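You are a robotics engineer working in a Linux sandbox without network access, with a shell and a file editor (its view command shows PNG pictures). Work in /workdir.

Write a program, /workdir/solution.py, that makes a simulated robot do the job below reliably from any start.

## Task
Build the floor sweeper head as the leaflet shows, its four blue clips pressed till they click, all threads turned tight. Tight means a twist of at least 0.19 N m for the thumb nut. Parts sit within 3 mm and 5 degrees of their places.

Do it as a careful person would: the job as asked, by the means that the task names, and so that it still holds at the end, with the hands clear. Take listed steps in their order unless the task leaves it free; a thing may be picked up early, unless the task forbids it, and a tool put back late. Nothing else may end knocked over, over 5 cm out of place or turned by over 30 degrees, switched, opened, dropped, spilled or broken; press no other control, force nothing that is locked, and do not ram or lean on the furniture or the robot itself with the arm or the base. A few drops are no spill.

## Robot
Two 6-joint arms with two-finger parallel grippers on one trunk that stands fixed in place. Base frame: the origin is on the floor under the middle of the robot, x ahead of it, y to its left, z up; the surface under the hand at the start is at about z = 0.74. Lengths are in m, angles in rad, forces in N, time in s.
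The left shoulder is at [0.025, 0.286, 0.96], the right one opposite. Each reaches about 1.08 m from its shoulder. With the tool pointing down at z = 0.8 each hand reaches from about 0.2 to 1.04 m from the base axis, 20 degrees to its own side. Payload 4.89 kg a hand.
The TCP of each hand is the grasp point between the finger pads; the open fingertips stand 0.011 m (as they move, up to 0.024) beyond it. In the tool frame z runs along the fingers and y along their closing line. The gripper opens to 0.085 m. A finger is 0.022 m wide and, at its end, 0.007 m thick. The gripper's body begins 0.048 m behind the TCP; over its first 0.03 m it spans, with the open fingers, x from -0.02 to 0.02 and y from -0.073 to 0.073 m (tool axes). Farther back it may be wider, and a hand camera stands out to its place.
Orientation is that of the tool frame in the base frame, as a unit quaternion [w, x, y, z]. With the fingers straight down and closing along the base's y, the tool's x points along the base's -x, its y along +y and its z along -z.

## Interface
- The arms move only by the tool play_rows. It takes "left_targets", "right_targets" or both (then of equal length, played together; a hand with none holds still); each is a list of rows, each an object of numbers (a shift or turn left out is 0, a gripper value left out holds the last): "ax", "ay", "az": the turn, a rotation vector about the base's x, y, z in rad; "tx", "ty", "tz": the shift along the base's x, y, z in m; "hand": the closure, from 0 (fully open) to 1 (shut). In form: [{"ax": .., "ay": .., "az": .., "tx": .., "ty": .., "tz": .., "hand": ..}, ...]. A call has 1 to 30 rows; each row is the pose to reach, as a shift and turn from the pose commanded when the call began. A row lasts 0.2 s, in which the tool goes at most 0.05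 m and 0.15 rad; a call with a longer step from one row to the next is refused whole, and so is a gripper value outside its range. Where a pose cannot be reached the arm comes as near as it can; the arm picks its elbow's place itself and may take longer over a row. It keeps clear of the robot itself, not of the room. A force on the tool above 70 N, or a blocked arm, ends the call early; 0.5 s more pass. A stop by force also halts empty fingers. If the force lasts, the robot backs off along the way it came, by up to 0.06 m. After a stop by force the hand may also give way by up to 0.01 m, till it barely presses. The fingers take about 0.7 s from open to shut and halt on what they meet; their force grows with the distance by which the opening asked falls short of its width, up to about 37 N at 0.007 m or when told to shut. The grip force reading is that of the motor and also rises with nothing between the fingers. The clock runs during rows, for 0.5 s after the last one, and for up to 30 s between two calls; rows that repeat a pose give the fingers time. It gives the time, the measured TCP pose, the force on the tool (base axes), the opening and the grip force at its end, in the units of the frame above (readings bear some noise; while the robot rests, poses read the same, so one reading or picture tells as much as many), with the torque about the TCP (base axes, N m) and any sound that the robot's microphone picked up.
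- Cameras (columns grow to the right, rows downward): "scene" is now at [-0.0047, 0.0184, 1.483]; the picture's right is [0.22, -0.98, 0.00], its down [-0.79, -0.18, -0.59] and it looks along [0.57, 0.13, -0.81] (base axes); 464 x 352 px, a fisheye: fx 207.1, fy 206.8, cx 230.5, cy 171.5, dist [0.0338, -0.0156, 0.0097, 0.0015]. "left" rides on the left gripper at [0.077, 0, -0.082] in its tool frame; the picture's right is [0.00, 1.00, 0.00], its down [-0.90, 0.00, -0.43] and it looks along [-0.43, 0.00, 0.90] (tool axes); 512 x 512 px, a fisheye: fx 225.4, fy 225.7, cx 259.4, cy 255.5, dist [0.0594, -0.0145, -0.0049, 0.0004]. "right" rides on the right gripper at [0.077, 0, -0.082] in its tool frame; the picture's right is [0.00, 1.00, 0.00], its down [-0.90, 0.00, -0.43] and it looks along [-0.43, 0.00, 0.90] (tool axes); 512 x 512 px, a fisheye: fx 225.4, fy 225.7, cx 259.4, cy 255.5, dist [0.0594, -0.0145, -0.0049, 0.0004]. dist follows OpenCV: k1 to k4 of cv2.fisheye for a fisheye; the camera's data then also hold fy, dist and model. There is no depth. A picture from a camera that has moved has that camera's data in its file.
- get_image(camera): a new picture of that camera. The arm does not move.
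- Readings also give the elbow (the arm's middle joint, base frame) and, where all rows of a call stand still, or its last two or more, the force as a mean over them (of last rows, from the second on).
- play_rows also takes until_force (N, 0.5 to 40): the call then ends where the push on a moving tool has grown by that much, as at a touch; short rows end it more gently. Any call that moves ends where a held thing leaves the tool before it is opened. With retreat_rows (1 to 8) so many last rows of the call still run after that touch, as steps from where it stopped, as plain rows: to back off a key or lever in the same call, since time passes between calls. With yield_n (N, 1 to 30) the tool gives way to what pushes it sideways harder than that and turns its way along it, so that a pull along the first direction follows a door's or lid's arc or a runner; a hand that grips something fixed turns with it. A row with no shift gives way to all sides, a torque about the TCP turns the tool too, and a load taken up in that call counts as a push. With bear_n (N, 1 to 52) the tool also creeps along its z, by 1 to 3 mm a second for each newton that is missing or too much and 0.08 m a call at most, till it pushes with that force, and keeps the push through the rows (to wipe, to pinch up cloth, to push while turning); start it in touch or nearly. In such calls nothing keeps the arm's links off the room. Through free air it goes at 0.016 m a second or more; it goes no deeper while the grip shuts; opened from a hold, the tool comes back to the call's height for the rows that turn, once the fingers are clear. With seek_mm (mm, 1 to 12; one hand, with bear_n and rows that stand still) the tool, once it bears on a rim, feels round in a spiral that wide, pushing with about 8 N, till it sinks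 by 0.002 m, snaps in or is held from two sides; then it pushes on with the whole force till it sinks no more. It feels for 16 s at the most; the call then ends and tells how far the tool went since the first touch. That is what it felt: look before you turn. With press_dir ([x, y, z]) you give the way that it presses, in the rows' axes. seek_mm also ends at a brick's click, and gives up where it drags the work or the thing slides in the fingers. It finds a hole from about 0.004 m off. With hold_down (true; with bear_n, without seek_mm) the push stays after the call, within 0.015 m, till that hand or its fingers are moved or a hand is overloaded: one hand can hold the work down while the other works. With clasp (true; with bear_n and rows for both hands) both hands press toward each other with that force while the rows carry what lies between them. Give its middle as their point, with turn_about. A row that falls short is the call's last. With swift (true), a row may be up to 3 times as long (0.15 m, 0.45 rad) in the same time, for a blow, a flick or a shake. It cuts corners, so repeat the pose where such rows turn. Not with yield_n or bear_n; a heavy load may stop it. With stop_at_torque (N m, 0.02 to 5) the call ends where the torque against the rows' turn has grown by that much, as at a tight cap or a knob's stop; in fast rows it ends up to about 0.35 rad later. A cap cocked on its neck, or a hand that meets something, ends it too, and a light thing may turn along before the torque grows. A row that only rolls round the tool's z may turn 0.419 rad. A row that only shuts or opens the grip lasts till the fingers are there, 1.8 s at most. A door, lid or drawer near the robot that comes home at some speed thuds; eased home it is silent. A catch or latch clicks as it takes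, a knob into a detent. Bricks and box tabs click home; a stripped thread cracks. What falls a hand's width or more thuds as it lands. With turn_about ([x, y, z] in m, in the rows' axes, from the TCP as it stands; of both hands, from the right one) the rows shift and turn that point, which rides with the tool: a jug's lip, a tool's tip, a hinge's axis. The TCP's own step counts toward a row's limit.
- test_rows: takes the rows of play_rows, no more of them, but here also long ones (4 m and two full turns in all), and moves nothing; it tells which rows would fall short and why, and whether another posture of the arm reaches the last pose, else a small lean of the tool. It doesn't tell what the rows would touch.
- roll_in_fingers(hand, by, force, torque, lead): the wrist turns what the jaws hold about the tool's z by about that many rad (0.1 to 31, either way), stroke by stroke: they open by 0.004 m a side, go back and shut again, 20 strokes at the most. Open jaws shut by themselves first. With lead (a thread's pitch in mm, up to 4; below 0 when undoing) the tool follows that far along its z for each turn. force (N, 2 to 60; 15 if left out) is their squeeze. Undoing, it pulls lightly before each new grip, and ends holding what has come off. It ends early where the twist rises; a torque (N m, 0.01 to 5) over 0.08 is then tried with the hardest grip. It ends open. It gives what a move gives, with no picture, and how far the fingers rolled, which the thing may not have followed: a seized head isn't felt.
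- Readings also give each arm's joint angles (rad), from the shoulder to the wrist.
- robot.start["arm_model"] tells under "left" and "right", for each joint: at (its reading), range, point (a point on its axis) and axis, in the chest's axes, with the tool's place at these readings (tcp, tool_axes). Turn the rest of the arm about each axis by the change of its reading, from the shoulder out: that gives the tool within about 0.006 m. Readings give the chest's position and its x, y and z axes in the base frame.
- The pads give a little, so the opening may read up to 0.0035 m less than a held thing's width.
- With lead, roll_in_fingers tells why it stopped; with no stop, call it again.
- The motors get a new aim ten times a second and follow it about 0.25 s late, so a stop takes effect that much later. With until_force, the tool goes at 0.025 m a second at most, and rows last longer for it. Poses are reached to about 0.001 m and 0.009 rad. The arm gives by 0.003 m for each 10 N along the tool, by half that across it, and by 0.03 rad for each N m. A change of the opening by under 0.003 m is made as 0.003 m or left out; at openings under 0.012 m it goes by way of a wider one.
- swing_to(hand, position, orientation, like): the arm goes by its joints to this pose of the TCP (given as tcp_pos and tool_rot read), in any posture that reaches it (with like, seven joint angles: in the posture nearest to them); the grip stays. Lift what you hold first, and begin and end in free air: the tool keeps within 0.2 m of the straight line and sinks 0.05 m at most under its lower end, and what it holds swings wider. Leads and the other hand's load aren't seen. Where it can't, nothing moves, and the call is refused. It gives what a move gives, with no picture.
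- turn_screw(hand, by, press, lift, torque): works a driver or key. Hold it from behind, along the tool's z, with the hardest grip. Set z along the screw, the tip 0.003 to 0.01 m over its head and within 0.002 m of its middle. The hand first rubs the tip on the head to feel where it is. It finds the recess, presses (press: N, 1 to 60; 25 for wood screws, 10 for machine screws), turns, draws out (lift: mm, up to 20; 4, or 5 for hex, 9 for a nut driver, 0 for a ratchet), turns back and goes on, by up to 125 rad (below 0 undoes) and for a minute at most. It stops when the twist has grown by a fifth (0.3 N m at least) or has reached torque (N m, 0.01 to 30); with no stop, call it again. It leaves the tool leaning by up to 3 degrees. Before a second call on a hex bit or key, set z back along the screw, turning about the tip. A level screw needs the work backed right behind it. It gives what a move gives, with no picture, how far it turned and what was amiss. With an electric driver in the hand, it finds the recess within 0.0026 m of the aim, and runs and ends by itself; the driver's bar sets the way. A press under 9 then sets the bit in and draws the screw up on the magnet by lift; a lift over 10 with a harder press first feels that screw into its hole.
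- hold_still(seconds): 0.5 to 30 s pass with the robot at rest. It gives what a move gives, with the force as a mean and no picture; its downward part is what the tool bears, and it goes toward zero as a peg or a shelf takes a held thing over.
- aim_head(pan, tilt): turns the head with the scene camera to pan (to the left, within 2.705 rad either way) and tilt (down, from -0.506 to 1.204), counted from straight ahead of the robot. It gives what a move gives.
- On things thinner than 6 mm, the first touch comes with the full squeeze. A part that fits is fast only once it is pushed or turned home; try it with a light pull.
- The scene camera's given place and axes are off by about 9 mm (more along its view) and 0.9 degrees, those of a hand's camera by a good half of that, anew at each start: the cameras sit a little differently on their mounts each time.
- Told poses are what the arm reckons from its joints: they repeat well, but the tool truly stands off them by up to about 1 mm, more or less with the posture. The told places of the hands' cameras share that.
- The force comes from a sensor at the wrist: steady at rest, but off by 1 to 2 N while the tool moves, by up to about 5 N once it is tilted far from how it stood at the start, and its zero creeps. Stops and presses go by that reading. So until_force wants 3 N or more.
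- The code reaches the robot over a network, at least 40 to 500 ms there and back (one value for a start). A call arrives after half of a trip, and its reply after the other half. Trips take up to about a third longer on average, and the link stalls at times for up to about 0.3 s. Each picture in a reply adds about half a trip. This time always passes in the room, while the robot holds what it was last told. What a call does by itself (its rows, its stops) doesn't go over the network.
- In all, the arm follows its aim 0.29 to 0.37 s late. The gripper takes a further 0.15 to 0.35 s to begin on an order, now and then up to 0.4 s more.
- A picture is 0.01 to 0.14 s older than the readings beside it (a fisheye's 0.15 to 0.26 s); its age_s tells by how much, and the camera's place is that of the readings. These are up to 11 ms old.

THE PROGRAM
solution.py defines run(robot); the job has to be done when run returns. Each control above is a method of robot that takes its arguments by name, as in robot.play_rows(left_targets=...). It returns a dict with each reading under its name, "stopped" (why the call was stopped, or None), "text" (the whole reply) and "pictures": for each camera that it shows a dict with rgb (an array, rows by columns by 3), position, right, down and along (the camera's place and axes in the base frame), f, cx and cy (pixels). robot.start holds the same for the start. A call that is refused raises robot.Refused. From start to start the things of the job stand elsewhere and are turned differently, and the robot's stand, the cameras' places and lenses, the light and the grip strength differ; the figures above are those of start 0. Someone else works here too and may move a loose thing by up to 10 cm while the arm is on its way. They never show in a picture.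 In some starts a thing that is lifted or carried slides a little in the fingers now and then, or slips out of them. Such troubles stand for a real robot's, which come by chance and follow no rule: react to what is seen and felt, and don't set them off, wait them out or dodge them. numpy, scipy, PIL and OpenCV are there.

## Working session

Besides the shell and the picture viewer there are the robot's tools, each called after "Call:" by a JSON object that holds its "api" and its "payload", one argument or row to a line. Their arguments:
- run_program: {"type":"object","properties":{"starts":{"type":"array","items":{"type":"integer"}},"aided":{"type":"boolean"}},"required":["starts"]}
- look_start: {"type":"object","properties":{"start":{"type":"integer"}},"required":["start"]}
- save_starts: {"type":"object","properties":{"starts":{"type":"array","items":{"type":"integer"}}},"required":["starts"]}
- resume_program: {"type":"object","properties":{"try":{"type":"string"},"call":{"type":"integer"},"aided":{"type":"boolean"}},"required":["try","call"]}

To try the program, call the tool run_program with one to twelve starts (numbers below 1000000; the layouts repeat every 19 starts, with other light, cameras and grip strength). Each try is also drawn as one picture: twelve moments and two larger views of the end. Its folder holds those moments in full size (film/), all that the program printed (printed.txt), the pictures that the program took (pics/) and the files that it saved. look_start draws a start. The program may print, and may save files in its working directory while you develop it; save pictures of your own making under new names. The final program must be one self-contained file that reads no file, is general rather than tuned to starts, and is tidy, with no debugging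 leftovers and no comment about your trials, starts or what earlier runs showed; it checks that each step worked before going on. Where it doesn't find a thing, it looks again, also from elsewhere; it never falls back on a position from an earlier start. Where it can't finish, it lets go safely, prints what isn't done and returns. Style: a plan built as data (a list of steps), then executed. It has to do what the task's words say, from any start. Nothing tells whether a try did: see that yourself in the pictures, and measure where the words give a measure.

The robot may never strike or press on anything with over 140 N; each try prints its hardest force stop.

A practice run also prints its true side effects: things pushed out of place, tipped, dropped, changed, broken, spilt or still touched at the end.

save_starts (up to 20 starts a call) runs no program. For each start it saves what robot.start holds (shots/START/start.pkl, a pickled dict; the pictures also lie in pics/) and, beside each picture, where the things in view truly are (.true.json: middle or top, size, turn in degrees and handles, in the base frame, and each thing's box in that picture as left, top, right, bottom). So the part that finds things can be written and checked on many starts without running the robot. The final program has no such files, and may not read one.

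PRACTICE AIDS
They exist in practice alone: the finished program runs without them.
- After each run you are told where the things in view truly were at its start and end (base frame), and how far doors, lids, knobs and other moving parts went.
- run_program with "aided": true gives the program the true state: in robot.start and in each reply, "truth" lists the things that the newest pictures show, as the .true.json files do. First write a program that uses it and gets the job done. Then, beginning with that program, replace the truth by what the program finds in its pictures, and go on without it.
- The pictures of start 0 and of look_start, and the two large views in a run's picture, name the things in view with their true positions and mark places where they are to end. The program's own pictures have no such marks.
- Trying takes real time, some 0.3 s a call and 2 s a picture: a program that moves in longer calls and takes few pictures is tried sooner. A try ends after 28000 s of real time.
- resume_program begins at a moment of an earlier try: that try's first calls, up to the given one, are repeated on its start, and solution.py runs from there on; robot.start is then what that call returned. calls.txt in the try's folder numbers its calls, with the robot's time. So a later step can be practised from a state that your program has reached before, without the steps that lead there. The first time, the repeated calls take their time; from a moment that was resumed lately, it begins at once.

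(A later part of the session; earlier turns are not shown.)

```bash
cd /workdir && ls && wc -l src/*.py && cat build.sh && cat dev.json && cat src/00*.py src/10_geom.py src/20_models.py
```

```text
__pycache__
bak
bak.sh
build.sh
col.py
dev.json
exp1.py
exp2.py
exp3.py
explib.py
keep.py
log.sh
m1.py
m2.py
m3.py
m4.py
meas.py
pics
prep.py
runs
shots
solution.py
src
start0
sub.py
t_find.py
t_low.py
t_low2.py
t_nut.py
t_plan.py
tmp
tools.py
v1.py
v2.py
v3.py
v4.py
v5.py
v6.py
v7.py
v8.py
v9.py
  183 src/10_geom.py
   94 src/20_models.py
   82 src/25_gripper.py
  167 src/30_view.py
  168 src/40_arm.py
   72 src/50_chassis.py
  175 src/55_find.py
  277 src/60_plan.py
   34 src/65_steps.py
  413 src/70_job.py
   16 src/90_run.py
   89 src/95_dev.py
 1770 total
#!/bin/bash
cd /workdir; cat src/[0-9]*.py > solution.py; python3 -m py_compile solution.py; wc -l solution.py
{"script": "/workdir/tmp/x1.py", "state": "/workdir/runs/009_start17/state_16.pkl"}
import collections
import functools
import itertools
from dataclasses import dataclass, field, replace

import cv2
import numpy as np
from scipy import ndimage
from scipy.optimize import least_squares
from scipy.spatial import ConvexHull
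from scipy.spatial.transform import Rotation

MM = 0.001
DEG = np.pi / 180
X, Y, Z = np.eye(3)


# ---------------------------------------------------------------- poses (4 x 4 matrices)

def pose(shift=(0, 0, 0), turn=(0, 0, 0)):
    """A pose from a shift and a rotation vector or matrix."""
    T = np.eye(4)
    T[:3, :3] = turn if np.ndim(turn) == 2 else Rotation.from_rotvec(turn).as_matrix()
    T[:3, 3] = shift
    return T


def inverse(T):
    return pose(-T[:3, :3].T @ T[:3, 3], T[:3, :3].T)


def place(T, points):
    return np.asarray(points) @ T[:3, :3].T + T[:3, 3]


def shifted(T, shift):
    return pose(T[:3, 3] + shift, T[:3, :3])


def nudged(T, step):
    """T shifted by step[:3] and turned about its own origin by step[3:], both in the outer axes."""
    return pose(T[:3, 3] + step[:3], Rotation.from_rotvec(step[3:]).as_matrix() @ T[:3, :3])


def between(A, B):
    """The step that nudges A to B."""
    return np.r_[B[:3, 3] - A[:3, 3], Rotation.from_matrix(B[:3, :3] @ A[:3, :3].T).as_rotvec()]


def norm(v):
    return np.linalg.norm(v, axis=-1)


def unit(v):
    return v / np.maximum(norm(v), 1e-12)[..., None]


def heading(T):
    return np.arctan2(T[1, 0], T[0, 0])


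def tilt(T):
    """The angle between the pose's z and straight up."""
    return np.arccos(np.clip(T[2, 2], -1, 1))


# ---------------------------------------------------------------- shapes (unions of convex pieces, given in mm)

def box(x, y, z):
    """Corners of a box; each argument is a range, or a width about 0."""
    spans = [s if np.ndim(s) else (-s / 2, s / 2) for s in (x, y, z)]
    return np.array(list(itertools.product(*spans)), float)


def prism(outline, y):
    """An outline in x and z, drawn out along y."""
    return np.array([(x, side, z) for x, z in outline for side in (-y / 2, y / 2)], float)


def rod(diameter, z, x=0.0, y=0.0, sides=24):
    a = np.arange(sides) * 2 * np.pi / sides
    return np.array([(x + diameter / 2 * np.cos(t), y + diameter / 2 * np.sin(t), h) for t in a for h in z])


def frame(x, y, inner_x, inner_y, wall, z):
    """Four walls round a rectangular opening."""
    a, b = inner_x / 2, inner_y / 2
    walls = [box((a, a + wall), 2 * (b + wall), z), box((-a - wall, -a), 2 * (b + wall), z),
             box(2 * a, (b, b + wall), z), box(2 * a, (-b - wall, -b), z)]
    return [w + (x, y, 0) for w in walls]


def mirrored(pieces, *axes):
    for axis in axes:
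        pieces = pieces + [p * (1 - 2 * axis) for p in pieces]
    return pieces


class Shape:
    """A solid with sample points on its edges. Rings (x, y, z, diameter) are the rims of upright holes."""

    def __init__(self, pieces, rings=(), spacing=2.0):
        self.pieces = [np.asarray(p, float) * MM for p in pieces]
        self.corners = np.vstack(self.pieces)
        self.low, self.high = self.corners.min(0), self.corners.max(0)
        self.middle = (self.low + self.high) / 2
        self.radius = norm(self.corners - self.middle).max()
        planes, samples = [], []
        for piece in self.pieces:
            equations = ConvexHull(piece).equations
            faces = equations[np.unique(np.round(equations, 5) + 0.0, axis=0, return_index=True)[1]]
            planes.append(faces)
            samples += self._edges(piece, faces, spacing * MM)
        self.planes = np.vstack(planes)
        self.starts = np.cumsum([0] + [len(p) for p in planes[:-1]])
        samples = self._creases(np.array(samples))
        for x, y, z, diameter in rings:
            for t in np.linspace(0, 2 * np.pi, max(12, int(diameter * 4 / spacing)), endpoint=False):
                out = np.array([np.cos(t), np.sin(t), 0])
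                samples.append([(np.array([x, y, z]) + out * diameter / 2) * MM, np.cross(Z, out), Z, -out, Z])
        self.points, self.along, self.face_a, self.face_b, self.outward = np.array(samples).transpose(1, 0, 2)
        self.smooth = np.sum(self.face_a * self.face_b, 1) > 0.9

    @staticmethod
    def _edges(piece, faces, spacing):
        on = np.abs(piece @ faces[:, :3].T + faces[:, 3]) < 1e-7
        samples = []
        for i, j in np.argwhere(np.triu(on.T.astype(int) @ on == 2, 1)):
            a, b = piece[on[:, i] & on[:, j]]
            count = max(1, round(norm(b - a) / spacing))
            samples += [[a + (b - a) * (k + 0.5) / count, unit(b - a), faces[i, :3], faces[j, :3]]
                        for k in range(count)]
        return samples

    def _creases(self, samples):
        """Keeps the edge samples that are edges of the union too, each with a direction into free air."""
        point, _, a, b = samples.transpose(1, 0, 2)
        ways = np.array([unit(a + b), unit(a - b), unit(b - a)])
        free = np.array([self.distance(point + 0.1 * MM * way) > 0 for way in ways])
        keep = np.flatnonzero(free.all(0) | (free.sum(0) == 1))
        keep = keep[np.unique(np.round(point[keep], 5), axis=0, return_index=True)[1]]
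        return [[*samples[i], ways[free[:, i].argmax(), i]] for i in keep]

    def distance(self, points):
        """A lower bound of each point's distance from the solid; below 0 inside."""
        heights = points @ self.planes[:, :3].T + self.planes[:, 3]
        return np.maximum.reduceat(heights, self.starts, axis=1).min(1)

    def cast(self, eye, rays, margin=0.0):
        """How far each unit ray from the eye goes before it meets the solid, grown by margin."""
        depth = np.full(len(rays), np.inf)
        ahead = np.maximum(rays @ (self.middle - eye), 0)
        near = np.sum((self.middle - eye) ** 2) - ahead ** 2 < (self.radius + 2 * margin + MM) ** 2
        if near.any():
            drop = rays[near].astype(np.float32) @ -self.planes[:, :3].T.astype(np.float32)
            drop[np.abs(drop) < 1e-9] = 1e-9
            t = (self.planes[:, :3] @ eye + self.planes[:, 3] - margin).astype(np.float32) / drop
            enter = np.maximum(np.maximum.reduceat(np.where(drop > 0, t, 0), self.starts, axis=1), 0)
            leave = np.minimum.reduceat(np.where(drop < 0, t, np.inf), self.starts, axis=1)
            depth[near] = np.where(enter < leave, enter, np.inf).min(1)
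        return depth

    def hides(self, points, eye, margin=0.0):
        return self.cast(eye, unit(points - eye), margin) < norm(points - eye)


def clearance(moving, solids, enough=15 * MM):
    """The least distance between two lists of (shape, pose)s, below 0 where they overlap, and at most enough."""
    least = enough
    for (a, A), (b, B) in itertools.product(moving, solids):
        if norm(place(A, a.middle) - place(B, b.middle)) < a.radius + b.radius + least:
            for points, solid in ((place(inverse(B) @ A, a.points), b), (place(inverse(A) @ B, b.points), a)):
                points = points[np.all((points > solid.low - enough) & (points < solid.high + enough), 1)]
                least = solid.distance(points).min(initial=least)
    return least


def lowest(solids):
    return min(place(T, shape.corners)[:, 2].min() for shape, T in solids)


def highest(solids):
    return max(place(T, shape.corners)[:, 2].max() for shape, T in solids)


# ---------------------------------------------------------------- the kit
# Every shape stands on z = 0 as it does in the finished head, with y along the rollers.

ALONG_Y = Rotation.from_rotvec(X * np.pi / 2).as_matrix()

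PLATE_PIECES = (mirrored([box(200, (69, 100), (0, 4))], Y) + mirrored([box((46, 100), 138, (0, 4))], X)
                + [box(16, 138, (0, 4))])
PLATE = Shape(PLATE_PIECES, spacing=5)
CHASSIS = Shape(PLATE_PIECES
                + mirrored(frame(27.25, 80, 23.2, 15.2, 2.6, (4, 14)) + frame(53.3, 62, 7, 9, 2.7, (4, 14)), X, Y)
                + mirrored(frame(78.85, 0, 29.3, 121.3, 2.7, (4, 13)), X)
                + mirrored([rod(10.5, (4, 36.5), 0, 55), rod(5.4, (36.5, 82.5), 0, 55)], Y), spacing=4)
BLOCK = Shape([box(22, 14, (0, 11.3))]
              + mirrored([prism([(3.4, 11.3), (11, 11.3), (11, 26), (6, 26), (3.4, 22.6)], 14)], X), spacing=1.5)
CLIP = Shape([box(29, 16, (7, 16)), box(5.6, 12, (0, 7))]
             + mirrored([prism([(11.6, 7), (14.5, 7), (14.5, 0), (13, 0), (11.6, 2.2)], 14)], X), spacing=1.5)
ROLLER = Shape([rod(35, (-68, 68)) @ ALONG_Y + (0, 0, 17.5), rod(5, (-86, 86)) @ ALONG_Y + (0, 0, 17.5)], spacing=3)
COMB = Shape([box(8, 132, (18, 30)), box(2, 103, (4, 18))] + mirrored([box(6, (58, 66), (0, 18))], Y), spacing=2.5)
BIN = Shape([box(28, 120, (0, 3))] + frame(0, 0, 22.2, 114.2, 2.9, (3, 28)), spacing=3)
HOOD = Shape([box(200, 200, (0, 43)), box(31.6, 152, (43, 57))], [(0, y, 57, 7) for y in (-55, 55)], spacing=5)
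BRACKET = Shape([box(26, 140, (0, 8)), rod(25.9, (8, 48))], [(0, -55, 8, 7), (0, 55, 8, 7), (0, 0, 48, 19)], spacing=3)
NUT = Shape([rod(15.5, (0, 4.3)), rod(25.6, (4.3, 14.7))], [(0, 0, 14.7, 6.4)], spacing=1.5)

# The workplace, in the chassis's frame: the board with its holders, and the room that the leaflet's stand may take.
TABLE_Z = -10 * MM
TABLE = Shape([box(1200, 1600, (-60, -10))], spacing=400)
BOARD = Shape([box((-115, 215), 880, (-10, 0))], spacing=20)
HOLDERS = Shape([box(20, 10, (0, 27)) + (x, -235 + y, 0) for x in (-75, -5) for y in (-77, 77)]
                + [box(15, 17, (0, 8)) + (x, -235 + y, 0) for x in (60, 105) for y in (-62, 62)], spacing=4)
LEAFLET = Shape([prism([(226, -10), (420, -10), (420, 290), (350, 290)], 475) - (0, 17, 0)], spacing=15)

# Colours, relative to the white table.
WOOD, WHITE = (0.74, 0.61, 0.49), (1.0, 1.0, 1.0)
BLUE, GREEN, ORANGE, RED = (0.27, 0.46, 0.89), (0.36, 0.74, 0.46), (0.78, 0.38, 0.11), (0.82, 0.28, 0.25)
PALETTE = [WOOD, WHITE, BLUE, GREEN, ORANGE, RED]
WHITE_LEVEL = 180.0

UPRIGHT, ON_HEAD, ON_SIDE, ON_FACE = (0, 0, 0), (0, np.pi, 0), (0, np.pi / 2, 0), (np.pi / 2, 0, 0)


@dataclass(eq=False)
class Kind:
    """A kind of part. Its sites are where it can be gripped: the closing line, the point between the fingertips
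    and the width there, in mm, the best first. Its rests are the ways it can lie."""
    name: str
    number: int
    shape: Shape
    colour: tuple
    brightness: tuple = (0.1, 2.0)
    rests: tuple = (UPRIGHT,)
    sites: list = field(default_factory=list)


@dataclass(eq=False)
class Thing:
    kind: Kind
    pose: np.ndarray

    @property
    def solid(self):
        return self.kind.shape, self.pose

    @property
    def middle(self):
        return place(self.pose, self.kind.shape.middle)

    def fills(self, T):
        """Whether the thing takes up the same room as it would at T."""
        shape = self.kind.shape
        return shape.distance(place(inverse(T) @ self.pose, shape.corners)).max() < 2 * MM + shape.radius / 100


ANY_REST, LONG_REST = (UPRIGHT, ON_SIDE, ON_FACE, ON_HEAD), (UPRIGHT, ON_SIDE, ON_HEAD)
STATIONS = (0, -16, 16, -32, 32)
BASE = Kind("chassis", 1, CHASSIS, WHITE, (0.0, 0.62))
BEARING_BLOCK = Kind("bearing block", 4, BLOCK, WHITE, (0.5, 2.0), ANY_REST,
                     [(X, (0, 0, 15), 22), (Y, (0, 0, 15), 14), (Z, (0, 0, 13), 26)])
BRUSH_ROLLER = Kind("brush roller", 2, ROLLER, WHITE, (0.0, 0.38), sites=[(X, (0, y, 13.5), 35) for y in STATIONS])
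BEARING_CLIP = Kind("bearing clip", 4, CLIP, BLUE, rests=ANY_REST,
                    sites=[(X, (0, 0, 8), 29), (Y, (0, 0, 10), 16), (Z, (0, 0, 8), 16)])
ROLLER_COMB = Kind("roller comb", 2, COMB, GREEN, rests=LONG_REST,
                   sites=[(X, (0, y, 24.5), 8) for y in STATIONS] + [(Z, (0, y, 15), 30) for y in (-60, 60)])
DUST_BOX = Kind("dust box", 2, BIN, ORANGE, rests=LONG_REST,
                sites=[(X, (x, y, 14), 2.9) for y in STATIONS for x in (-12.55, 12.55)]
                + [(line, (0, y, 14), 28) for line in (X, Z) for y in (-40, 40)])
SWEEPER_HOOD = Kind("hood", 1, HOOD, RED, sites=[(X, (0, 0, 47.5), 32)])
POLE_BRACKET = Kind("pole bracket", 1, BRACKET, WHITE, (0.1, 2.0), (UPRIGHT, ON_SIDE),
                    [(X, (0, y, 4.5), 26) for y in (0, -16, 16)] + [(Z, (0, y, 4), 8) for y in (-50, 50)])
THUMB_NUT = Kind("thumb nut", 2, NUT, WHITE, (0.0, 0.36), LONG_REST,
                 [((np.cos(a), np.sin(a), 0), (0, 0, 6), 25.6) for a in np.arange(8) * np.pi / 8])
LARGEST_FIRST = [SWEEPER_HOOD, BRUSH_ROLLER, DUST_BOX, ROLLER_COMB, POLE_BRACKET, BEARING_CLIP, THUMB_NUT,
                 BEARING_BLOCK]cat: 'src/00*.py': No such file or directory
```

```bash
cd /workdir && cat src/25_gripper.py src/30_view.py src/40_arm.py
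```

```text
# ---------------------------------------------------------------- the gripper and the arm

FULL_GAP = 85.1 * MM
DOWN = np.diag([-1.0, 1.0, -1.0])
LENS = np.array([77.5, 0.0, -82.0]) * MM


def tip_reach(gap):
    """How far the fingertips stand beyond the TCP at this opening."""
    return np.sqrt((57.5 * MM) ** 2 - (gap / 2 - 5.7 * MM) ** 2) - 33.2 * MM


def link(joints, radius, width):
    """The hull of round joints at (y, z) in the fingers' plane."""
    ring = [(radius * np.cos(t), radius * np.sin(t)) for t in np.arange(0.5, 8) * np.pi / 4]
    return np.array([(x, y + dy, z + dz) for y, z in joints for dy, dz in ring for x in (-width / 2, width / 2)])


def hull(points):
    return points[ConvexHull(points).vertices]


@functools.lru_cache(maxsize=None)
def gripper_shape(gap_mm, whole):
    g, tip = gap_mm / 2, tip_reach(gap_mm * MM) / MM
    swing = 0.8 * (1 - gap_mm * MM / FULL_GAP) - 0.13
    knuckle, heel = (30.6 + 31.8 * np.cos(swing), -83.5 + 31.8 * np.sin(swing)), (g + 25.5, tip - 51)
    pieces = mirrored([box(22, (g, g + 7), (tip - 38, tip)), box(15, (g + 7, g + 14), (tip - 42, tip - 5)),
                       hull(link([(g + 8, tip - 44.5), heel], 6.5, 27)), hull(link([heel, knuckle], 7, 27)),
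                       hull(link([(13.2, -77.5), (g + 8, tip - 44.5)], 6.5, 39))], Y)
    pieces += [prism([(-20, -48), (20, -48), (24, -80), (-24, -80)], 60), rod(84, (-150, -76), sides=12)]
    if whole:
        pieces += [box((-58, -28), 50, (-135, -73)), box((40, 100), 44, (-120, -74)), rod(100, (-300, -150), sides=12)]
    return Shape(pieces, spacing=5)


def gripper(gap, whole=True):
    """The gripper in the tool's frame; whole adds the camera and the wrist."""
    return gripper_shape(max(1, round(gap / MM)), whole)


class Linkage:
    """Kinematics of one arm with its elbow up, as if it were the left one; side -1 mirrors it."""
    UPPER, FORE, OFFSET, WRIST, HAND = 0.425, 0.3922, 0.134, 0.0997, 0.2419
    LOWEST_WRIST = 0.885
    LOW = np.array([-2.9, -1.6, 0.22, -1.1, 0.4, -2.95])
    HIGH = np.array([2.9, 1.9, 2.75, 4.7, np.pi - 0.4, 2.95])

    def __init__(self, side, base):
        self.mirror = np.diag([1.0, side, 1.0, 1.0])
        self.base = np.array(base) * (1, side, 1)

    def tool(self, joints):
        pan, lift, elbow, pitch, lean, roll = joints
        plane = Rotation.from_euler("Z", -pan).as_matrix()
        turn = plane @ Rotation.from_euler("YXZ", [lift + elbow - pitch, lean - np.pi / 2, roll]).as_matrix()
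        reach = [(self.UPPER, lift), (self.FORE, lift + elbow), (self.WRIST, lift + elbow - pitch + np.pi / 2)]
        wrist = sum(length * np.array([np.sin(a), 0, np.cos(a)]) for length, a in reach) - self.OFFSET * Y
        return self.mirror @ pose(self.base + plane @ wrist - self.HAND * turn[:, 2], turn @ DOWN) @ self.mirror

    def joints(self, T, slack=0.0):
        """The joint angles for a tool pose, or None where it is out of comfortable reach."""
        T = self.mirror @ T @ self.mirror
        wrist = T[:3, 3] - self.HAND * T[:3, 2] - self.base
        span = norm(wrist[:2])
        if span < 1.5 * self.OFFSET:
            return None
        pan = -np.arctan2(wrist[1], wrist[0]) - np.arcsin(self.OFFSET / span)
        back = Rotation.from_euler("Z", pan).as_matrix()
        turn = back @ T[:3, :3] @ DOWN
        slope, roll = np.arctan2(turn[0, 2], turn[2, 2]), np.arctan2(turn[1, 0], turn[1, 1])
        lean = -np.arcsin(np.clip(turn[1, 2], -1, 1))
        ahead, _, up = back @ wrist - self.WRIST * np.array([np.cos(slope), 0, -np.sin(slope)])
        if self.base[2] + up < self.LOWEST_WRIST - slack / 10:
            return None
        bend = (ahead ** 2 + up ** 2 - self.UPPER ** 2 - self.FORE ** 2) / (2 * self.UPPER * self.FORE)
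        elbow = np.arccos(np.clip(bend, -1, 1))
        lift = np.arctan2(ahead, up) - np.arctan2(self.FORE * np.sin(elbow), self.UPPER + self.FORE * np.cos(elbow))
        joints = np.array([pan, lift, elbow, lift + elbow - slope, lean + np.pi / 2, roll])
        return joints if np.all((joints > self.LOW - slack) & (joints < self.HIGH + slack)) else None


# ---------------------------------------------------------------- pictures, and fitting shapes to them

class View:
    """A fisheye picture with the pose of its camera."""

    def __init__(self, picture, mount=np.eye(4), white=1.0):
        axes = np.column_stack([picture["right"], picture["down"], picture["along"]])
        self.told = pose(picture["position"], Rotation.from_matrix(axes).as_matrix())
        self.pose = self.told @ mount
        self.focal = np.array([picture["f"], picture["fy"]])
        self.centre = np.array([picture["cx"], picture["cy"]])
        self.bend = np.r_[1.0, picture["dist"]]
        self.rgb = (picture["rgb"] / white).astype(np.float32)
        self.blockers = []
        self.picture, self.white = picture, white  # DEV

    @property
    def eye(self):
        return self.pose[:3, 3]

    def project(self, points):
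        p = (points - self.eye) @ self.pose[:3, :3]
        off = np.maximum(np.hypot(p[..., 0], p[..., 1]), 1e-12)
        angle = np.arctan2(off, p[..., 2])
        radius = np.minimum(angle, 1.6) * np.polyval(self.bend[::-1], np.minimum(angle, 1.6) ** 2)
        return self.centre + self.focal * p[..., :2] * (radius / off)[..., None]

    def rays(self, pixels):
        p = (np.asarray(pixels) - self.centre) / self.focal
        table = np.linspace(0, 1.6, 400)
        angle = np.interp(norm(p), table * np.polyval(self.bend[::-1], table ** 2), table)[..., None]
        return np.concatenate([unit(p) * np.sin(angle), np.cos(angle)], -1) @ self.pose[:3, :3].T

    def on_level(self, pixels, z):
        rays = self.rays(pixels)
        return self.eye + rays * ((z - self.eye[2]) / np.minimum(rays[..., 2:], -1e-3))

    def covers(self, pixels):
        return norm(pixels - self.centre) < 245

    def sample(self, image, pixels):
        pixels = pixels.astype(np.float32)
        return cv2.remap(image, pixels[..., 0], pixels[..., 1], cv2.INTER_LINEAR, borderMode=cv2.BORDER_REPLICATE)

    def clear(self, points, others=(), margin=0.7 * MM):
        """Which points are in the picture and hidden neither by the fingers nor by the other (shape, pose)s."""
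        seen = self.covers(self.project(points))
        for shape, T in itertools.chain(self.blockers, others):
            back = inverse(T)
            seen[seen] = ~shape.hides(place(back, points[seen]), place(back, self.eye), margin)
        return seen

    def coarse_rays(self):
        height, width = self.rgb.shape[:2]
        return self.rays(np.stack(np.meshgrid(np.arange(0.5, width, 2), np.arange(0.5, height, 2)), -1))

    def depth(self, solids, margin=0.0):
        """A picture of the distances to the nearest of these (shape, pose)s."""
        rays = self.coarse_rays.reshape(-1, 3)
        depth = np.full(len(rays), 9.0)
        for shape, T in solids:
            depth = np.minimum(depth, shape.cast(place(inverse(T), self.eye), rays @ T[:3, :3], margin))
        return depth.reshape(self.coarse_rays.shape[:2]).astype(np.float32).repeat(2, 0).repeat(2, 1)

    def open_area(self):
        """A picture that is 1 where neither the gripper nor the lens's rim blocks the sight."""
        inside = self.covers(np.indices(self.rgb.shape[:2]).transpose(1, 2, 0)[..., ::-1])
        return (inside & (self.depth(self.blockers, 2.5 * MM) > 1)).astype(np.float32)

    def shades(self):
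        """For each pixel, the nearest hue of the palette and the brightness relative to the table's."""
        rgb = cv2.GaussianBlur(self.rgb, (0, 0), 0.7) / WHITE_LEVEL
        hue, light = (rgb @ unit(np.array(PALETTE, np.float32)).T).argmax(2), rgb.max(2)
        hue[(light < 0.1) | (light < 0.33) & (hue == PALETTE.index(WOOD))] = PALETTE.index(WHITE)
        return hue, light

    def shows(self, kind):
        """Where the picture has the kind's colour."""
        hue, light = self.shades
        return (hue == PALETTE.index(kind.colour)) & (light >= kind.brightness[0]) & (light <= kind.brightness[1])


def visible_edges(view, shape, T, others=()):
    """Indices of the shape's edge samples that show in the view."""
    eye = place(inverse(T), view.eye)
    sight = unit(eye - shape.points)
    a, b = np.sum(shape.face_a * sight, 1), np.sum(shape.face_b * sight, 1)
    shows = np.where(shape.smooth, a * b < 0, True) & (np.abs(np.sum(shape.along * sight, 1)) < 0.97)
    index = np.flatnonzero(shows)
    index = index[~shape.hides(shape.points[index] + 0.15 * MM * shape.outward[index], eye)]
    return index[view.clear(place(T, shape.points[index]), others)]


def edge_normals(view, points, along):
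    """Pixels of edge points, the edges' normals there, and how far a shift of a point moves it along that normal."""
    pixels = view.project(points)
    slopes = (view.project(points[:, None] + 1e-5 * np.eye(3)) - pixels[:, None]) / 1e-5
    normals = unit(np.einsum("ki,kij->kj", along, slopes)) @ np.array([[0, 1], [-1, 0]])
    return pixels, normals, np.einsum("kij,kj->ki", slopes, normals)


def nearest_edges(view, pixels, normals, reach):
    """Along each normal, the offset in pixels and the strength of the likeliest colour edge."""
    step = 0.5
    offsets = np.arange(-np.ceil(2 * reach) - 4, np.ceil(2 * reach) + 5) * step
    lines = pixels[:, None] + offsets[:, None] * normals[:, None]
    sideways = 1.2 * normals[:, None, ::-1] * (1, -1)
    colours = sum(view.sample(view.rgb, lines + k * sideways) for k in (-1, 0, 1)) / 3
    slope = norm(ndimage.gaussian_filter1d(colours, 1.0, axis=1, order=1))[:, 3:-3] / step
    left, middle, right = slope[:, :-2], slope[:, 1:-1], slope[:, 2:]
    offsets = offsets[4:-4]
    merit = np.where((middle >= left) & (middle > right), np.sqrt(middle) * np.exp(-(offsets / reach) ** 2), 0)
    best = (np.arange(len(pixels)), merit.argmax(1))
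    curve = np.minimum(left[best] - 2 * middle[best] + right[best], -1e-6)
    fine = np.clip((left[best] - right[best]) / curve / 2, -1, 1) * step
    return offsets[best[1]] + fine, np.where(merit[best] > 0, middle[best], 0)


def firmness(shift, turn):
    """Information matrix of a pose that is known to these shifts and turns along the outer axes."""
    return np.diag(1 / np.r_[np.broadcast_to(shift, 3), np.broadcast_to(turn, 3)] ** 2)


@dataclass
class Fit:
    pose: np.ndarray
    support: float
    count: int
    information: np.ndarray

    @property
    def evidence(self):
        return self.count * (self.support - 0.2)


def fit_edges(views, shape, T, prior, others=(), reaches=(6, 4, 3, 2, 1.5, 1.5), anchor=None):
    """Moves the pose T till the shape's edges lie on the pictures' edges; prior ties it to the anchor."""
    anchor = T if anchor is None else anchor
    support, count, information = 0.0, 0, prior
    for reach in reaches:
        rows, offsets, strengths = [], [], []
        for view in views:
            index = visible_edges(view, shape, T, others)
            if len(index):
                points = place(T, shape.points[index])
                pixels, normals, slopes = edge_normals(view, points, shape.along[index] @ T[:3, :3].T)
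                offset, strength = nearest_edges(view, pixels, normals, reach)
                rows.append(np.hstack([slopes, np.cross(points - T[:3, 3], slopes)]))
                offsets.append(offset)
                strengths.append(strength)
        if not rows:
            break
        rows, offsets, strengths = np.vstack(rows), np.concatenate(offsets), np.concatenate(strengths)
        trust = strengths ** 2 / (strengths ** 2 + 10.0 ** 2)
        step, drift = np.zeros(6), between(anchor, T)
        for scale in np.array([1.0, 0.5, 0.3, 0.25]) * reach:
            weights = trust / (1 + ((offsets - rows @ step) / scale) ** 2) ** 2
            information = (rows.T * weights) @ rows + prior
            step = np.linalg.solve(information, (rows.T * weights) @ offsets - prior @ drift)
        T = nudged(T, step)
        support, count = np.mean(trust * np.exp(-((offsets - rows @ step) / 0.8) ** 2)), len(rows)
    return Fit(T, support, count, information)


# ---------------------------------------------------------------- moving and sensing

class Trouble(Exception):
    """A try at a step went wrong; the step can be tried anew."""


def upright_tool(position, yaw=0.0, pitch=0.0):
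    """A tool pose with the fingers down, turned by yaw and then pitched away from its camera."""
    return pose(position, Rotation.from_euler("ZY", [yaw, -pitch]).as_matrix() @ DOWN)


def tool_yaw(T):
    return heading(T @ pose(turn=DOWN))


def backed(T, distance):
    """The tool pose T drawn back along its fingers."""
    return T @ pose(-distance * Z)


class Arm:
    """One arm with its gripper and camera. `aim` is the pose last commanded, `pose` the one measured, and `held`
    the thing in the fingers, with its pose in the tool's frame."""

    def __init__(self, robot, readings, name):
        self.robot, self.readings, self.name = robot, readings, name
        self.side = 1 if name == "left" else -1
        self.base = np.array(readings["chest position"]) + robot.start["arm_model"][name]["point"][0]
        self.linkage = Linkage(self.side, self.base)
        self.aim = self.pose
        self.mount, self.white = np.eye(4), np.ones(3)
        self.partner = self.held = self.grasp = None
        self.sounds = ""

    @property
    def pose(self):
        turn = Rotation.from_quat(np.roll(self.readings[f"{self.name}_tool_rot"], -1))
        return pose(self.readings[f"{self.name}_tcp_pos"], turn.as_matrix())

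    @property
    def gap(self):
        return self.readings[f"{self.name}_finger_gap"]

    def spans(self, width):
        """Whether the fingers stand as they would on a thing this wide."""
        return max(0.8 * MM, width - 4 * MM) < self.gap < width + 1.5 * MM

    def reaches(self, *poses):
        return all(self.linkage.joints(T) is not None for T in poses)

    def call(self, control, **arguments):
        try:
            reply = getattr(self.robot, control)(**arguments)
        except self.robot.Refused as refusal:
            raise Trouble(f"{control} was refused: {refusal}") from None
        self.readings.update(reply)
        self.sounds += str(reply.get("heard", ""))
        TRACE_CALL(self, reply)
        return reply

    def play(self, poses, gap=None, **options):
        """Runs through the poses, a row each, and tells why it stopped early, if it did."""
        for first in range(0, len(poses), 20):
            batch = poses[first:first + 20]
            rows = [dict(zip(("tx", "ty", "tz", "ax", "ay", "az"), between(self.aim, T).tolist())) for T in batch]
            if gap is not None:
                rows[0]["hand"] = float(np.clip(1 - gap / FULL_GAP, 0, 1))
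            stopped = self.call("play_rows", **{f"{self.name}_targets": rows}, **options)["stopped"]
            self.aim = self.pose if stopped else batch[-1]
            if stopped:
                return stopped
        return None

    def settle(self):
        """Draws the aim toward the measured pose, in free air and at rest, so that the two do not drift apart."""
        miss = between(self.aim, self.pose)
        self.aim = nudged(self.aim, miss if norm(miss[:3]) > 1.2 * MM or norm(miss[3:]) > DEG else miss / 2)
        return miss

    def line(self, T):
        """Poses on the straight way to T."""
        step = between(self.aim, T)
        count = int(max(norm(step[:3]) / 0.045, norm(step[3:]) / 0.14)) + 1
        return [nudged(self.aim, step * (k + 1) / count) for k in range(count)]

    def route(self, start, goal, raised):
        """Poses on the way by the joints from start to goal; `raised` lifts a pose clear of the bench."""
        ends = [raised(start), raised(goal)]
        first, last = (self.linkage.joints(T, slack=0.15) for T in ends)
        if first is None or last is None:
            return None
        floor = min(T[2, 3] for T in ends)
        way = [self.linkage.tool(first + (last - first) * f) for f in np.linspace(0, 1, 40)]
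        way = [start] + [raised(shifted(T, Z * max(0.0, floor - T[2, 3]))) for T in way] + [goal]
        steps = np.array([between(A, B) for A, B in zip(way, way[1:])])
        clock = np.r_[0, np.cumsum(np.maximum(norm(steps[:, :3]) / 0.045, norm(steps[:, 3:]) / 0.135) + 1e-9)]
        spans = [(a, b) for a, b in itertools.pairwise(clock[[0, 1, -2, -1]]) if b - a > 0.02]
        ticks = [t for a, b in spans for t in np.linspace(a, b, int(b - a) + 2)[1:]]
        legs = np.minimum(np.searchsorted(clock, ticks) - 1, len(steps) - 1)
        poses = [nudged(way[i], steps[i] * (t - clock[i]) / (clock[i + 1] - clock[i])) for i, t in zip(legs, ticks)]
        return poses[:-1] + [goal]

    def follow(self, poses, gap=None):
        """Moves through free air and comes to rest."""
        stopped = self.play(poses + poses[-1:], gap)
        miss = self.settle()
        if stopped or norm(miss[:3]) > 12 * MM or norm(miss[3:]) > 3 * DEG:
            raise Trouble(f"the {self.name} hand fell short of its aim ({stopped or 'out of reach'})")

    def move(self, T, gap=None):
        self.follow(self.line(T), gap)

    def feel(self, T, force=4.0):
        """Goes straight to T, but only till a push of this many newtons; tells whether it met one."""
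        start, step = self.aim, between(self.aim, T)
        stopped = self.play(self.line(T), until_force=force)
        if stopped and "as much as was asked" not in stopped:
            raise Trouble(f"the {self.name} hand was {stopped}")
        if stopped:
            done = between(start, self.pose)[:3] @ step[:3] / (step[:3] @ step[:3] + 1e-12)
            self.aim = nudged(start, step * np.clip(done, 0, 1))
        return bool(stopped)

    def press(self, force, rows=4, **options):
        """Pushes straight down on the spot. The command then lies as deep as the arm gives under the push."""
        if not self.play([self.aim] * rows, bear_n=force, press_dir=[0, 0, -1], **options):
            self.aim = shifted(self.pose, -0.5 * MM * force * Z)

    def roll(self, angle, torque):
        """Turns a nut between the fingers; gives how far they turned and why they stopped."""
        reply = self.call("roll_in_fingers", hand=self.name, by=angle, lead=float(np.sign(angle)), torque=torque)
        self.aim = self.pose
        return abs(reply.get("fingers rolled", 0.0)), reply["stopped"] or ""

    def grip(self, gap):
        self.play([self.aim], gap)

    def take(self, thing, grasp):
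        """Shuts the fingers, which stand round the thing."""
        self.grip(0.0)
        if not self.spans(grasp.width):
            raise Trouble(f"the fingers did not close on the {thing.kind.name} as they should")
        ideal = inverse(grasp.tool)
        off_centre = between(ideal, inverse(self.pose) @ thing.pose)[:3] * (1, 0, 1)
        self.held, self.grasp = Thing(thing.kind, shifted(ideal, off_centre)), grasp

    def release(self):
        """Opens the fingers a little; gives what they held, where it is."""
        thing, self.held = self.carried, None
        self.grip(max(self.gap + 5 * MM, 12 * MM))
        return thing

    @property
    def carried(self):
        """The held thing with its pose in the base frame."""
        return self.held and Thing(self.held.kind, self.pose @ self.held.pose)

    def solids(self, T, gap=None):
        """The gripper and what it holds, with the tool at T."""
        held = [(self.held.kind.shape, T @ self.held.pose)] if self.held else []
        return [(gripper(self.gap if gap is None else gap), T)] + held

    def look(self):
        view = View(self.call("get_image", camera=self.name)["pictures"][self.name], self.mount, self.white)
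        view.blockers = [(gripper(self.gap + 2 * MM * bool(self.held), whole=False), self.pose)]
        return view
```

```bash
cd /workdir && cat src/50_chassis.py src/55_find.py
```

```text
# ---------------------------------------------------------------- finding the chassis, calibrating the cameras

BENCH_Z = 0.75


def level_grid(x, y, z, cell):
    """Points of a level grid, indexed by x and then y."""
    xs, ys = np.meshgrid(np.arange(*x, cell), np.arange(*y, cell), indexing="ij")
    return np.stack([xs, ys, np.full_like(xs, z)], -1)


def chassis_guesses(view):
    """Poses at which a dark plate with two light windows shows in the view, the likeliest first."""
    cell = 3 * MM
    grid = level_grid((0.2, 1.1), (-0.6, 0.7), BENCH_Z + 6 * MM, cell)
    pixels = view.project(grid)
    seen = view.sample(view.open_area, pixels)
    light = np.log(view.sample(view.rgb, pixels)[..., 0] + 10)
    light = np.clip(light - np.median(light[seen > 0]), -0.7, 0) + 0.3
    patch = level_grid((-0.15, 0.15 + cell / 2), (-0.15, 0.15 + cell / 2), 2 * MM, cell)
    guesses = []
    for yaw in np.arange(-88, 92, 4) * DEG:
        local = place(pose(turn=-yaw * Z), patch.reshape(-1, 3))
        inside, around = PLATE.distance(local) < 0, np.abs(local[:, :2]).max(1) < 0.115
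        template = (around & ~inside) / np.sum(around & ~inside) - inside / inside.sum()
        score = cv2.filter2D(light * seen, -1, template.reshape(patch.shape[:2]), borderType=cv2.BORDER_CONSTANT)
        x, y, _ = grid[np.unravel_index(score.argmax(), score.shape)]
        guesses.append((score.max(), pose((x, y, BENCH_Z), yaw * Z)))
    return [T for _, T in sorted(guesses, key=lambda guess: -guess[0])[:3]]


def fit_chassis(view, T):
    """Fits the bare chassis in one view, from up to about a centimetre off."""
    prior = firmness(0.01, 0.015)
    rough = fit_edges([view], PLATE, T, prior, reaches=(14, 12, 9, 6, 4, 3))
    return fit_edges([view], CHASSIS, rough.pose, prior, reaches=(3, 2, 1.5, 1.5), anchor=T)


def solve_mount(views, fits, chassis):
    """The camera's true pose on its told one, and the chassis's pose, that agree best with fits in several views."""
    seen = [inverse(view.pose) @ fit.pose for view, fit in zip(views, fits)]
    arm_error = np.linalg.inv(firmness(0.4 * MM, 0.07 * DEG))
    scales = [np.linalg.cholesky(np.linalg.inv(4 * np.linalg.inv(fit.information) + arm_error)).T for fit in fits]
    level = pose((*chassis[:2, 3], BENCH_Z), heading(chassis) * Z)

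    def misfit(x):
        mount, T = pose(x[:3], x[3:6]), nudged(level, x[6:])
        each = [scale @ between(T, view.told @ mount @ S) for view, S, scale in zip(views, seen, scales)]
        return np.concatenate(each + [x[:3] / (8 * MM), x[3:6] / DEG, x[8:11] / (MM, 0.02 * DEG, 0.02 * DEG)])

    x = least_squares(misfit, np.zeros(12), loss="soft_l1", x_scale=0.001).x
    return pose(x[:3], x[3:6]), nudged(level, x[6:])


def find_chassis(view):
    return max((fit_chassis(view, T) for T in chassis_guesses(view)), key=lambda fit: fit.support)


def calibration(views):
    """The camera's mount, the chassis's pose and the support in the median view, from several views of it."""
    fits = [find_chassis(views[0])]
    mount, chassis = solve_mount(views[:1], fits, fits[0].pose)
    for _ in range(2):
        for view in views:
            view.pose = view.told @ mount
        fits = [fit_chassis(view, chassis) for view in views]
        bar = 0.75 * max(fit.support for fit in fits)
        good = [(view, fit) for view, fit in zip(views, fits) if fit.support >= bar]
        mount, chassis = solve_mount(*zip(*good), chassis)
    return mount, chassis, np.median([fit.support for fit in fits])


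# ---------------------------------------------------------------- finding loose parts

FLAT_LEVELS, ALL_LEVELS = (TABLE_Z, 0.0), tuple(np.arange(-10, 70, 5) * MM)


def table_white(views, chassis):
    """The colour cast of the table in front of the board in these views."""
    points = place(chassis, level_grid((-0.2, -0.14), (-0.2, 0.2), TABLE_Z, 0.01).reshape(-1, 3))
    colours = [view.sample(view.rgb, view.project(points)[None])[0][view.clear(points)] for view in views]
    return np.median(np.vstack(colours), 0) / WHITE_LEVEL


def resting(kind, rest):
    """The pose that rests the kind on z = 0 with its middle on the z axis."""
    turn = pose(turn=rest)
    return shifted(turn, -np.r_[place(turn, kind.shape.middle)[:2], lowest([(kind.shape, turn)])])


def squared(shape, T):
    """The pose T with the shape lying flat on a face, if it all but does."""
    axis = np.abs(T[2, :3]).argmax()
    turn = np.cross(T[:3, axis] * np.sign(T[2, axis]), Z)
    middle = place(T, shape.middle)
    return pose(middle, turn) @ pose(-middle) @ T if norm(turn) * shape.radius < MM else T


@functools.lru_cache(maxsize=None)
def probes(kind, rest):
    """The kind's resting pose, points inside it and points beside it."""
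    shape, T = kind.shape, resting(kind, rest)
    shell, count = max(8 * MM, 0.12 * shape.radius), int(80 + shape.radius / MM)
    cloud = np.random.default_rng(0).uniform(shape.low - shell, shape.high + shell, (20000, 3))
    distance, cloud = shape.distance(cloud), place(T, cloud)
    return T, cloud[distance < 0][:count], cloud[(distance > 3 * MM) & (distance < shell) & (cloud[:, 2] > 0)][:count]


def placements(kind, grid, filled, cell, levels):
    """(score, rest, pose) for the placements of the kind that match the filled voxels best, the best first."""
    rim = int((1.2 * kind.shape.radius + 12 * MM) / cell) + 1
    padded = np.pad(filled, ((rim, rim), (rim, rim), (0, 2 * rim)), constant_values=0.0)
    strides, values = np.array(padded.strides) // padded.itemsize, padded.ravel()
    spots = np.argwhere(ndimage.maximum_filter(filled.max(2), 3) > 0.25)
    origins = ((spots + rim) @ strides[:2])[:, None]
    found = []
    for rest, level in itertools.product(kind.rests if len(spots) else (), levels):
        T, inside, beside = probes(kind, rest)
        sweep = np.pi if rest in (UPRIGHT, ON_HEAD) else 2 * np.pi
        for yaw in np.arange(0, sweep, min(15 * DEG, 1.5 * cell / kind.shape.radius)):
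            turn = pose(Z * (level - grid[0, 0, 0, 2]), Z * yaw)
            inner, outer = (np.round(place(turn, points) / cell).astype(int) for points in (inside, beside))
            inner[:, 2], outer[:, 2] = inner[:, 2].clip(0), outer[:, 2].clip(0)
            scores = values[origins + inner @ strides].mean(1)
            good = np.flatnonzero(scores > 0.1)
            if len(good):
                scores = scores[good] - 0.6 * values[origins[good] + outer @ strides].mean(1)
                x, y, _ = grid[(*spots[good[scores.argmax()]], 0)]
                found.append((scores.max(), rest, pose((x, y, level), Z * yaw) @ T))
    return sorted(found, key=lambda item: -item[0])


def fit_part(views, kind, guesses, others):
    """The best fit of a part in the nearest views that show it: from the guesses, slid lengthwise or turned over."""
    shape = kind.shape
    middle, outline = place(guesses[0], shape.middle), place(guesses[0], shape.points[::9])
    others = [(solid, T) for solid, T in others if solid.distance(place(inverse(T), middle)[None])[0] < 0.15]
    views = sorted(views, key=lambda view: -view.clear(outline, others).mean() / norm(view.eye - middle) ** 2)[:4]
    prior = firmness((5 * MM, 5 * MM, MM), (2 * DEG, 2 * DEG, 8 * DEG))

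    def best(starts, reaches=(5, 4, 3, 2, 1.5, 1.5)):
        fits = [fit_edges(views, shape, T, prior, others, reaches) for T in starts]
        LAST.append(sorted([(round(f.evidence), round(f.support, 2), int(np.abs(f.pose[2, :3]).argmax() * np.sign(f.pose[2,2]+0.5))) for f in fits])[::-1])  # DEV
        return max(fits, key=lambda fit: fit.evidence)

    fit, size = best(guesses), shape.high - shape.low
    for axis in np.eye(3)[size > 0.1]:
        slid = best([fit.pose @ pose(axis * far * MM) for far in range(-55, 56, 5)], (2.5,))
        fit = best([fit.pose, slid.pose])
    turns = [pose(shape.middle, turn * np.pi / 2) @ pose(-shape.middle) for turn in (0 * X, X, 2 * X, -X, Y, -Y)]
    twins = [fit.pose @ turn for turn in turns if np.allclose(np.abs(turn[:3, :3]) @ size, size, atol=4.5 * MM)]
    return best(twins) if len(kind.rests) > 1 else fit


class Search:
    """Finds parts in a set of views, each against what is already known to be there."""

    def __init__(self, views, board, known):
        self.views, self.board = views, board
        self.solids = [(LEAFLET, board), (HOLDERS, board)]
        self.depths = [view.depth(self.solids) for view in views]
        self.explained = [np.zeros(view.rgb.shape[:2], bool) for view in views]
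        self.table = [self.bare_table(view) for view in views]
        for thing in known:
            self.add(thing)

    def bare_table(self, view):
        light = view.shades[1]
        usual = cv2.medianBlur(np.clip(light * 150, 0, 255).astype(np.uint8), 61) / 150
        board = cv2.erode((view.depth([(BOARD, self.board)]) < 1).astype(np.uint8), np.ones((5, 5)))
        return (board == 0) & (light > 0.88 * usual)

    def add(self, thing):
        self.solids.append(thing.solid)
        for view, depth, explained in zip(self.views, self.depths, self.explained):
            own = view.depth([thing.solid], 1.5 * MM)
            explained[own < depth - 8 * MM] = False
            explained |= (own < np.minimum(1, depth + 8 * MM)) & view.shows(thing.kind)
            np.minimum(depth, own, out=depth)

    def filled(self, kind, voxels):
        """For each voxel, how far the views that see it agree that it has the kind's colour, from -1 to 1."""
        total, weights = 0.0, 0.3
        flat = voxels.reshape(len(voxels), -1, 3)
        for view, depth, explained, table in zip(self.views, self.depths, self.explained, self.table):
            if norm(flat[::4, ::4] - view.eye).min() < 0.42:
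                shows = view.shows(kind)
                votes = np.where(shows, ~explained & ~(table & (kind.colour == WHITE)), -1).astype(np.float32)
                pixels, distance = view.project(flat), norm(flat - view.eye)
                weight = view.sample(view.open_area, pixels) * (distance < view.sample(depth, pixels))
                weight *= (0.25 / distance) ** 3
                total, weights = total + weight * view.sample(votes, pixels), weights + weight
        return np.broadcast_to(total / weights, flat.shape[:2]).reshape(voxels.shape[:-1])

    def voxels(self, x, y, z, cell):
        heights = self.board[2, 3] + np.arange(*z, cell)
        return np.stack([level_grid(x, y, height, cell) for height in heights], 2)

    def patches(self, kind, x, y, levels):
        """Ranges of x and y round the patches of the kind's colour."""
        cell = 5 * MM
        grid = self.voxels(x, y, (min(levels) + 7 * MM, max(levels) + 19 * MM), cell)[:, :, ::2]
        hits = self.filled(kind, grid).max(2) > 0.25
        labels, _ = ndimage.label(ndimage.binary_dilation(hits, iterations=2))
        rim = np.array([-0.3, 0.3]) * kind.shape.radius
        return [(grid[piece][[0, -1], 0, 0, 0] + rim, grid[piece][0, [0, -1], 0, 1] + rim)
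                for piece in ndimage.find_objects(labels) if hits[piece].sum() * cell >= kind.shape.radius]

    def best_in(self, kind, x, y, levels, least):
        """The likeliest part within the ranges, with its merit, or None if that is less than least."""
        cell = 6 * MM if kind is SWEEPER_HOOD else 2.5 * MM
        top = max(highest([(kind.shape, resting(kind, rest))]) for rest in kind.rests)
        grid = self.voxels(x, y, (min(levels) + MM, max(levels) + top + 9 * MM), cell)
        guesses = placements(kind, grid, self.filled(kind, grid), cell, self.board[2, 3] + np.array(levels))
        if not guesses or guesses[0][0] < 0.45:
            return None
        tried, spot = [], place(guesses[0][2], kind.shape.middle)
        for score, rest, T in guesses:
            rivals = [between(P, T) for other, P in tried if other == rest]
            fresh = all(norm(step[:3]) > 6 * MM or norm(step[3:]) > 20 * DEG for step in rivals)
            near = norm(place(T, kind.shape.middle) - spot) < 0.6 * kind.shape.radius + 5 * MM
            if fresh and near and len(rivals) < 4 and score > 0.7 * guesses[0][0]:
                tried.append((rest, T))
        LAST.clear()  # DEV
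        fit = fit_part(self.views, kind, [T for _, T in tried], self.solids)
        thing, merit = Thing(kind, squared(kind.shape, fit.pose)), guesses[0][0] * fit.support
        LOG.append((kind.name, round(guesses[0][0], 2), LAST[-1], thing.pose, round(fit.support,2)))  # DEV
        if fit.support < 0.28 or merit < least or clearance([thing.solid], self.solids[2:]) < -2.5 * MM:
            return None
        return thing, merit

    def find(self, kind, number, x, y, levels=FLAT_LEVELS, least=0.3):
        """Up to number parts of the kind within the ranges of x and y; they count as known from then on."""
        patches = self.patches(kind, x, y, levels)
        bests = [self.best_in(kind, *patch, levels, least) for patch in patches]
        found = []
        while len(found) < number and any(bests):
            found.append(max(filter(None, bests), key=lambda best: best[1])[0])
            self.add(found[-1])
            for i, best in enumerate(bests):
                if len(found) < number and best and norm(best[0].middle - found[-1].middle) < 2 * kind.shape.radius:
                    bests[i] = self.best_in(kind, *patches[i], levels, least)
        return found
LOG = []  # DEV
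LAST = []  # DEV
```

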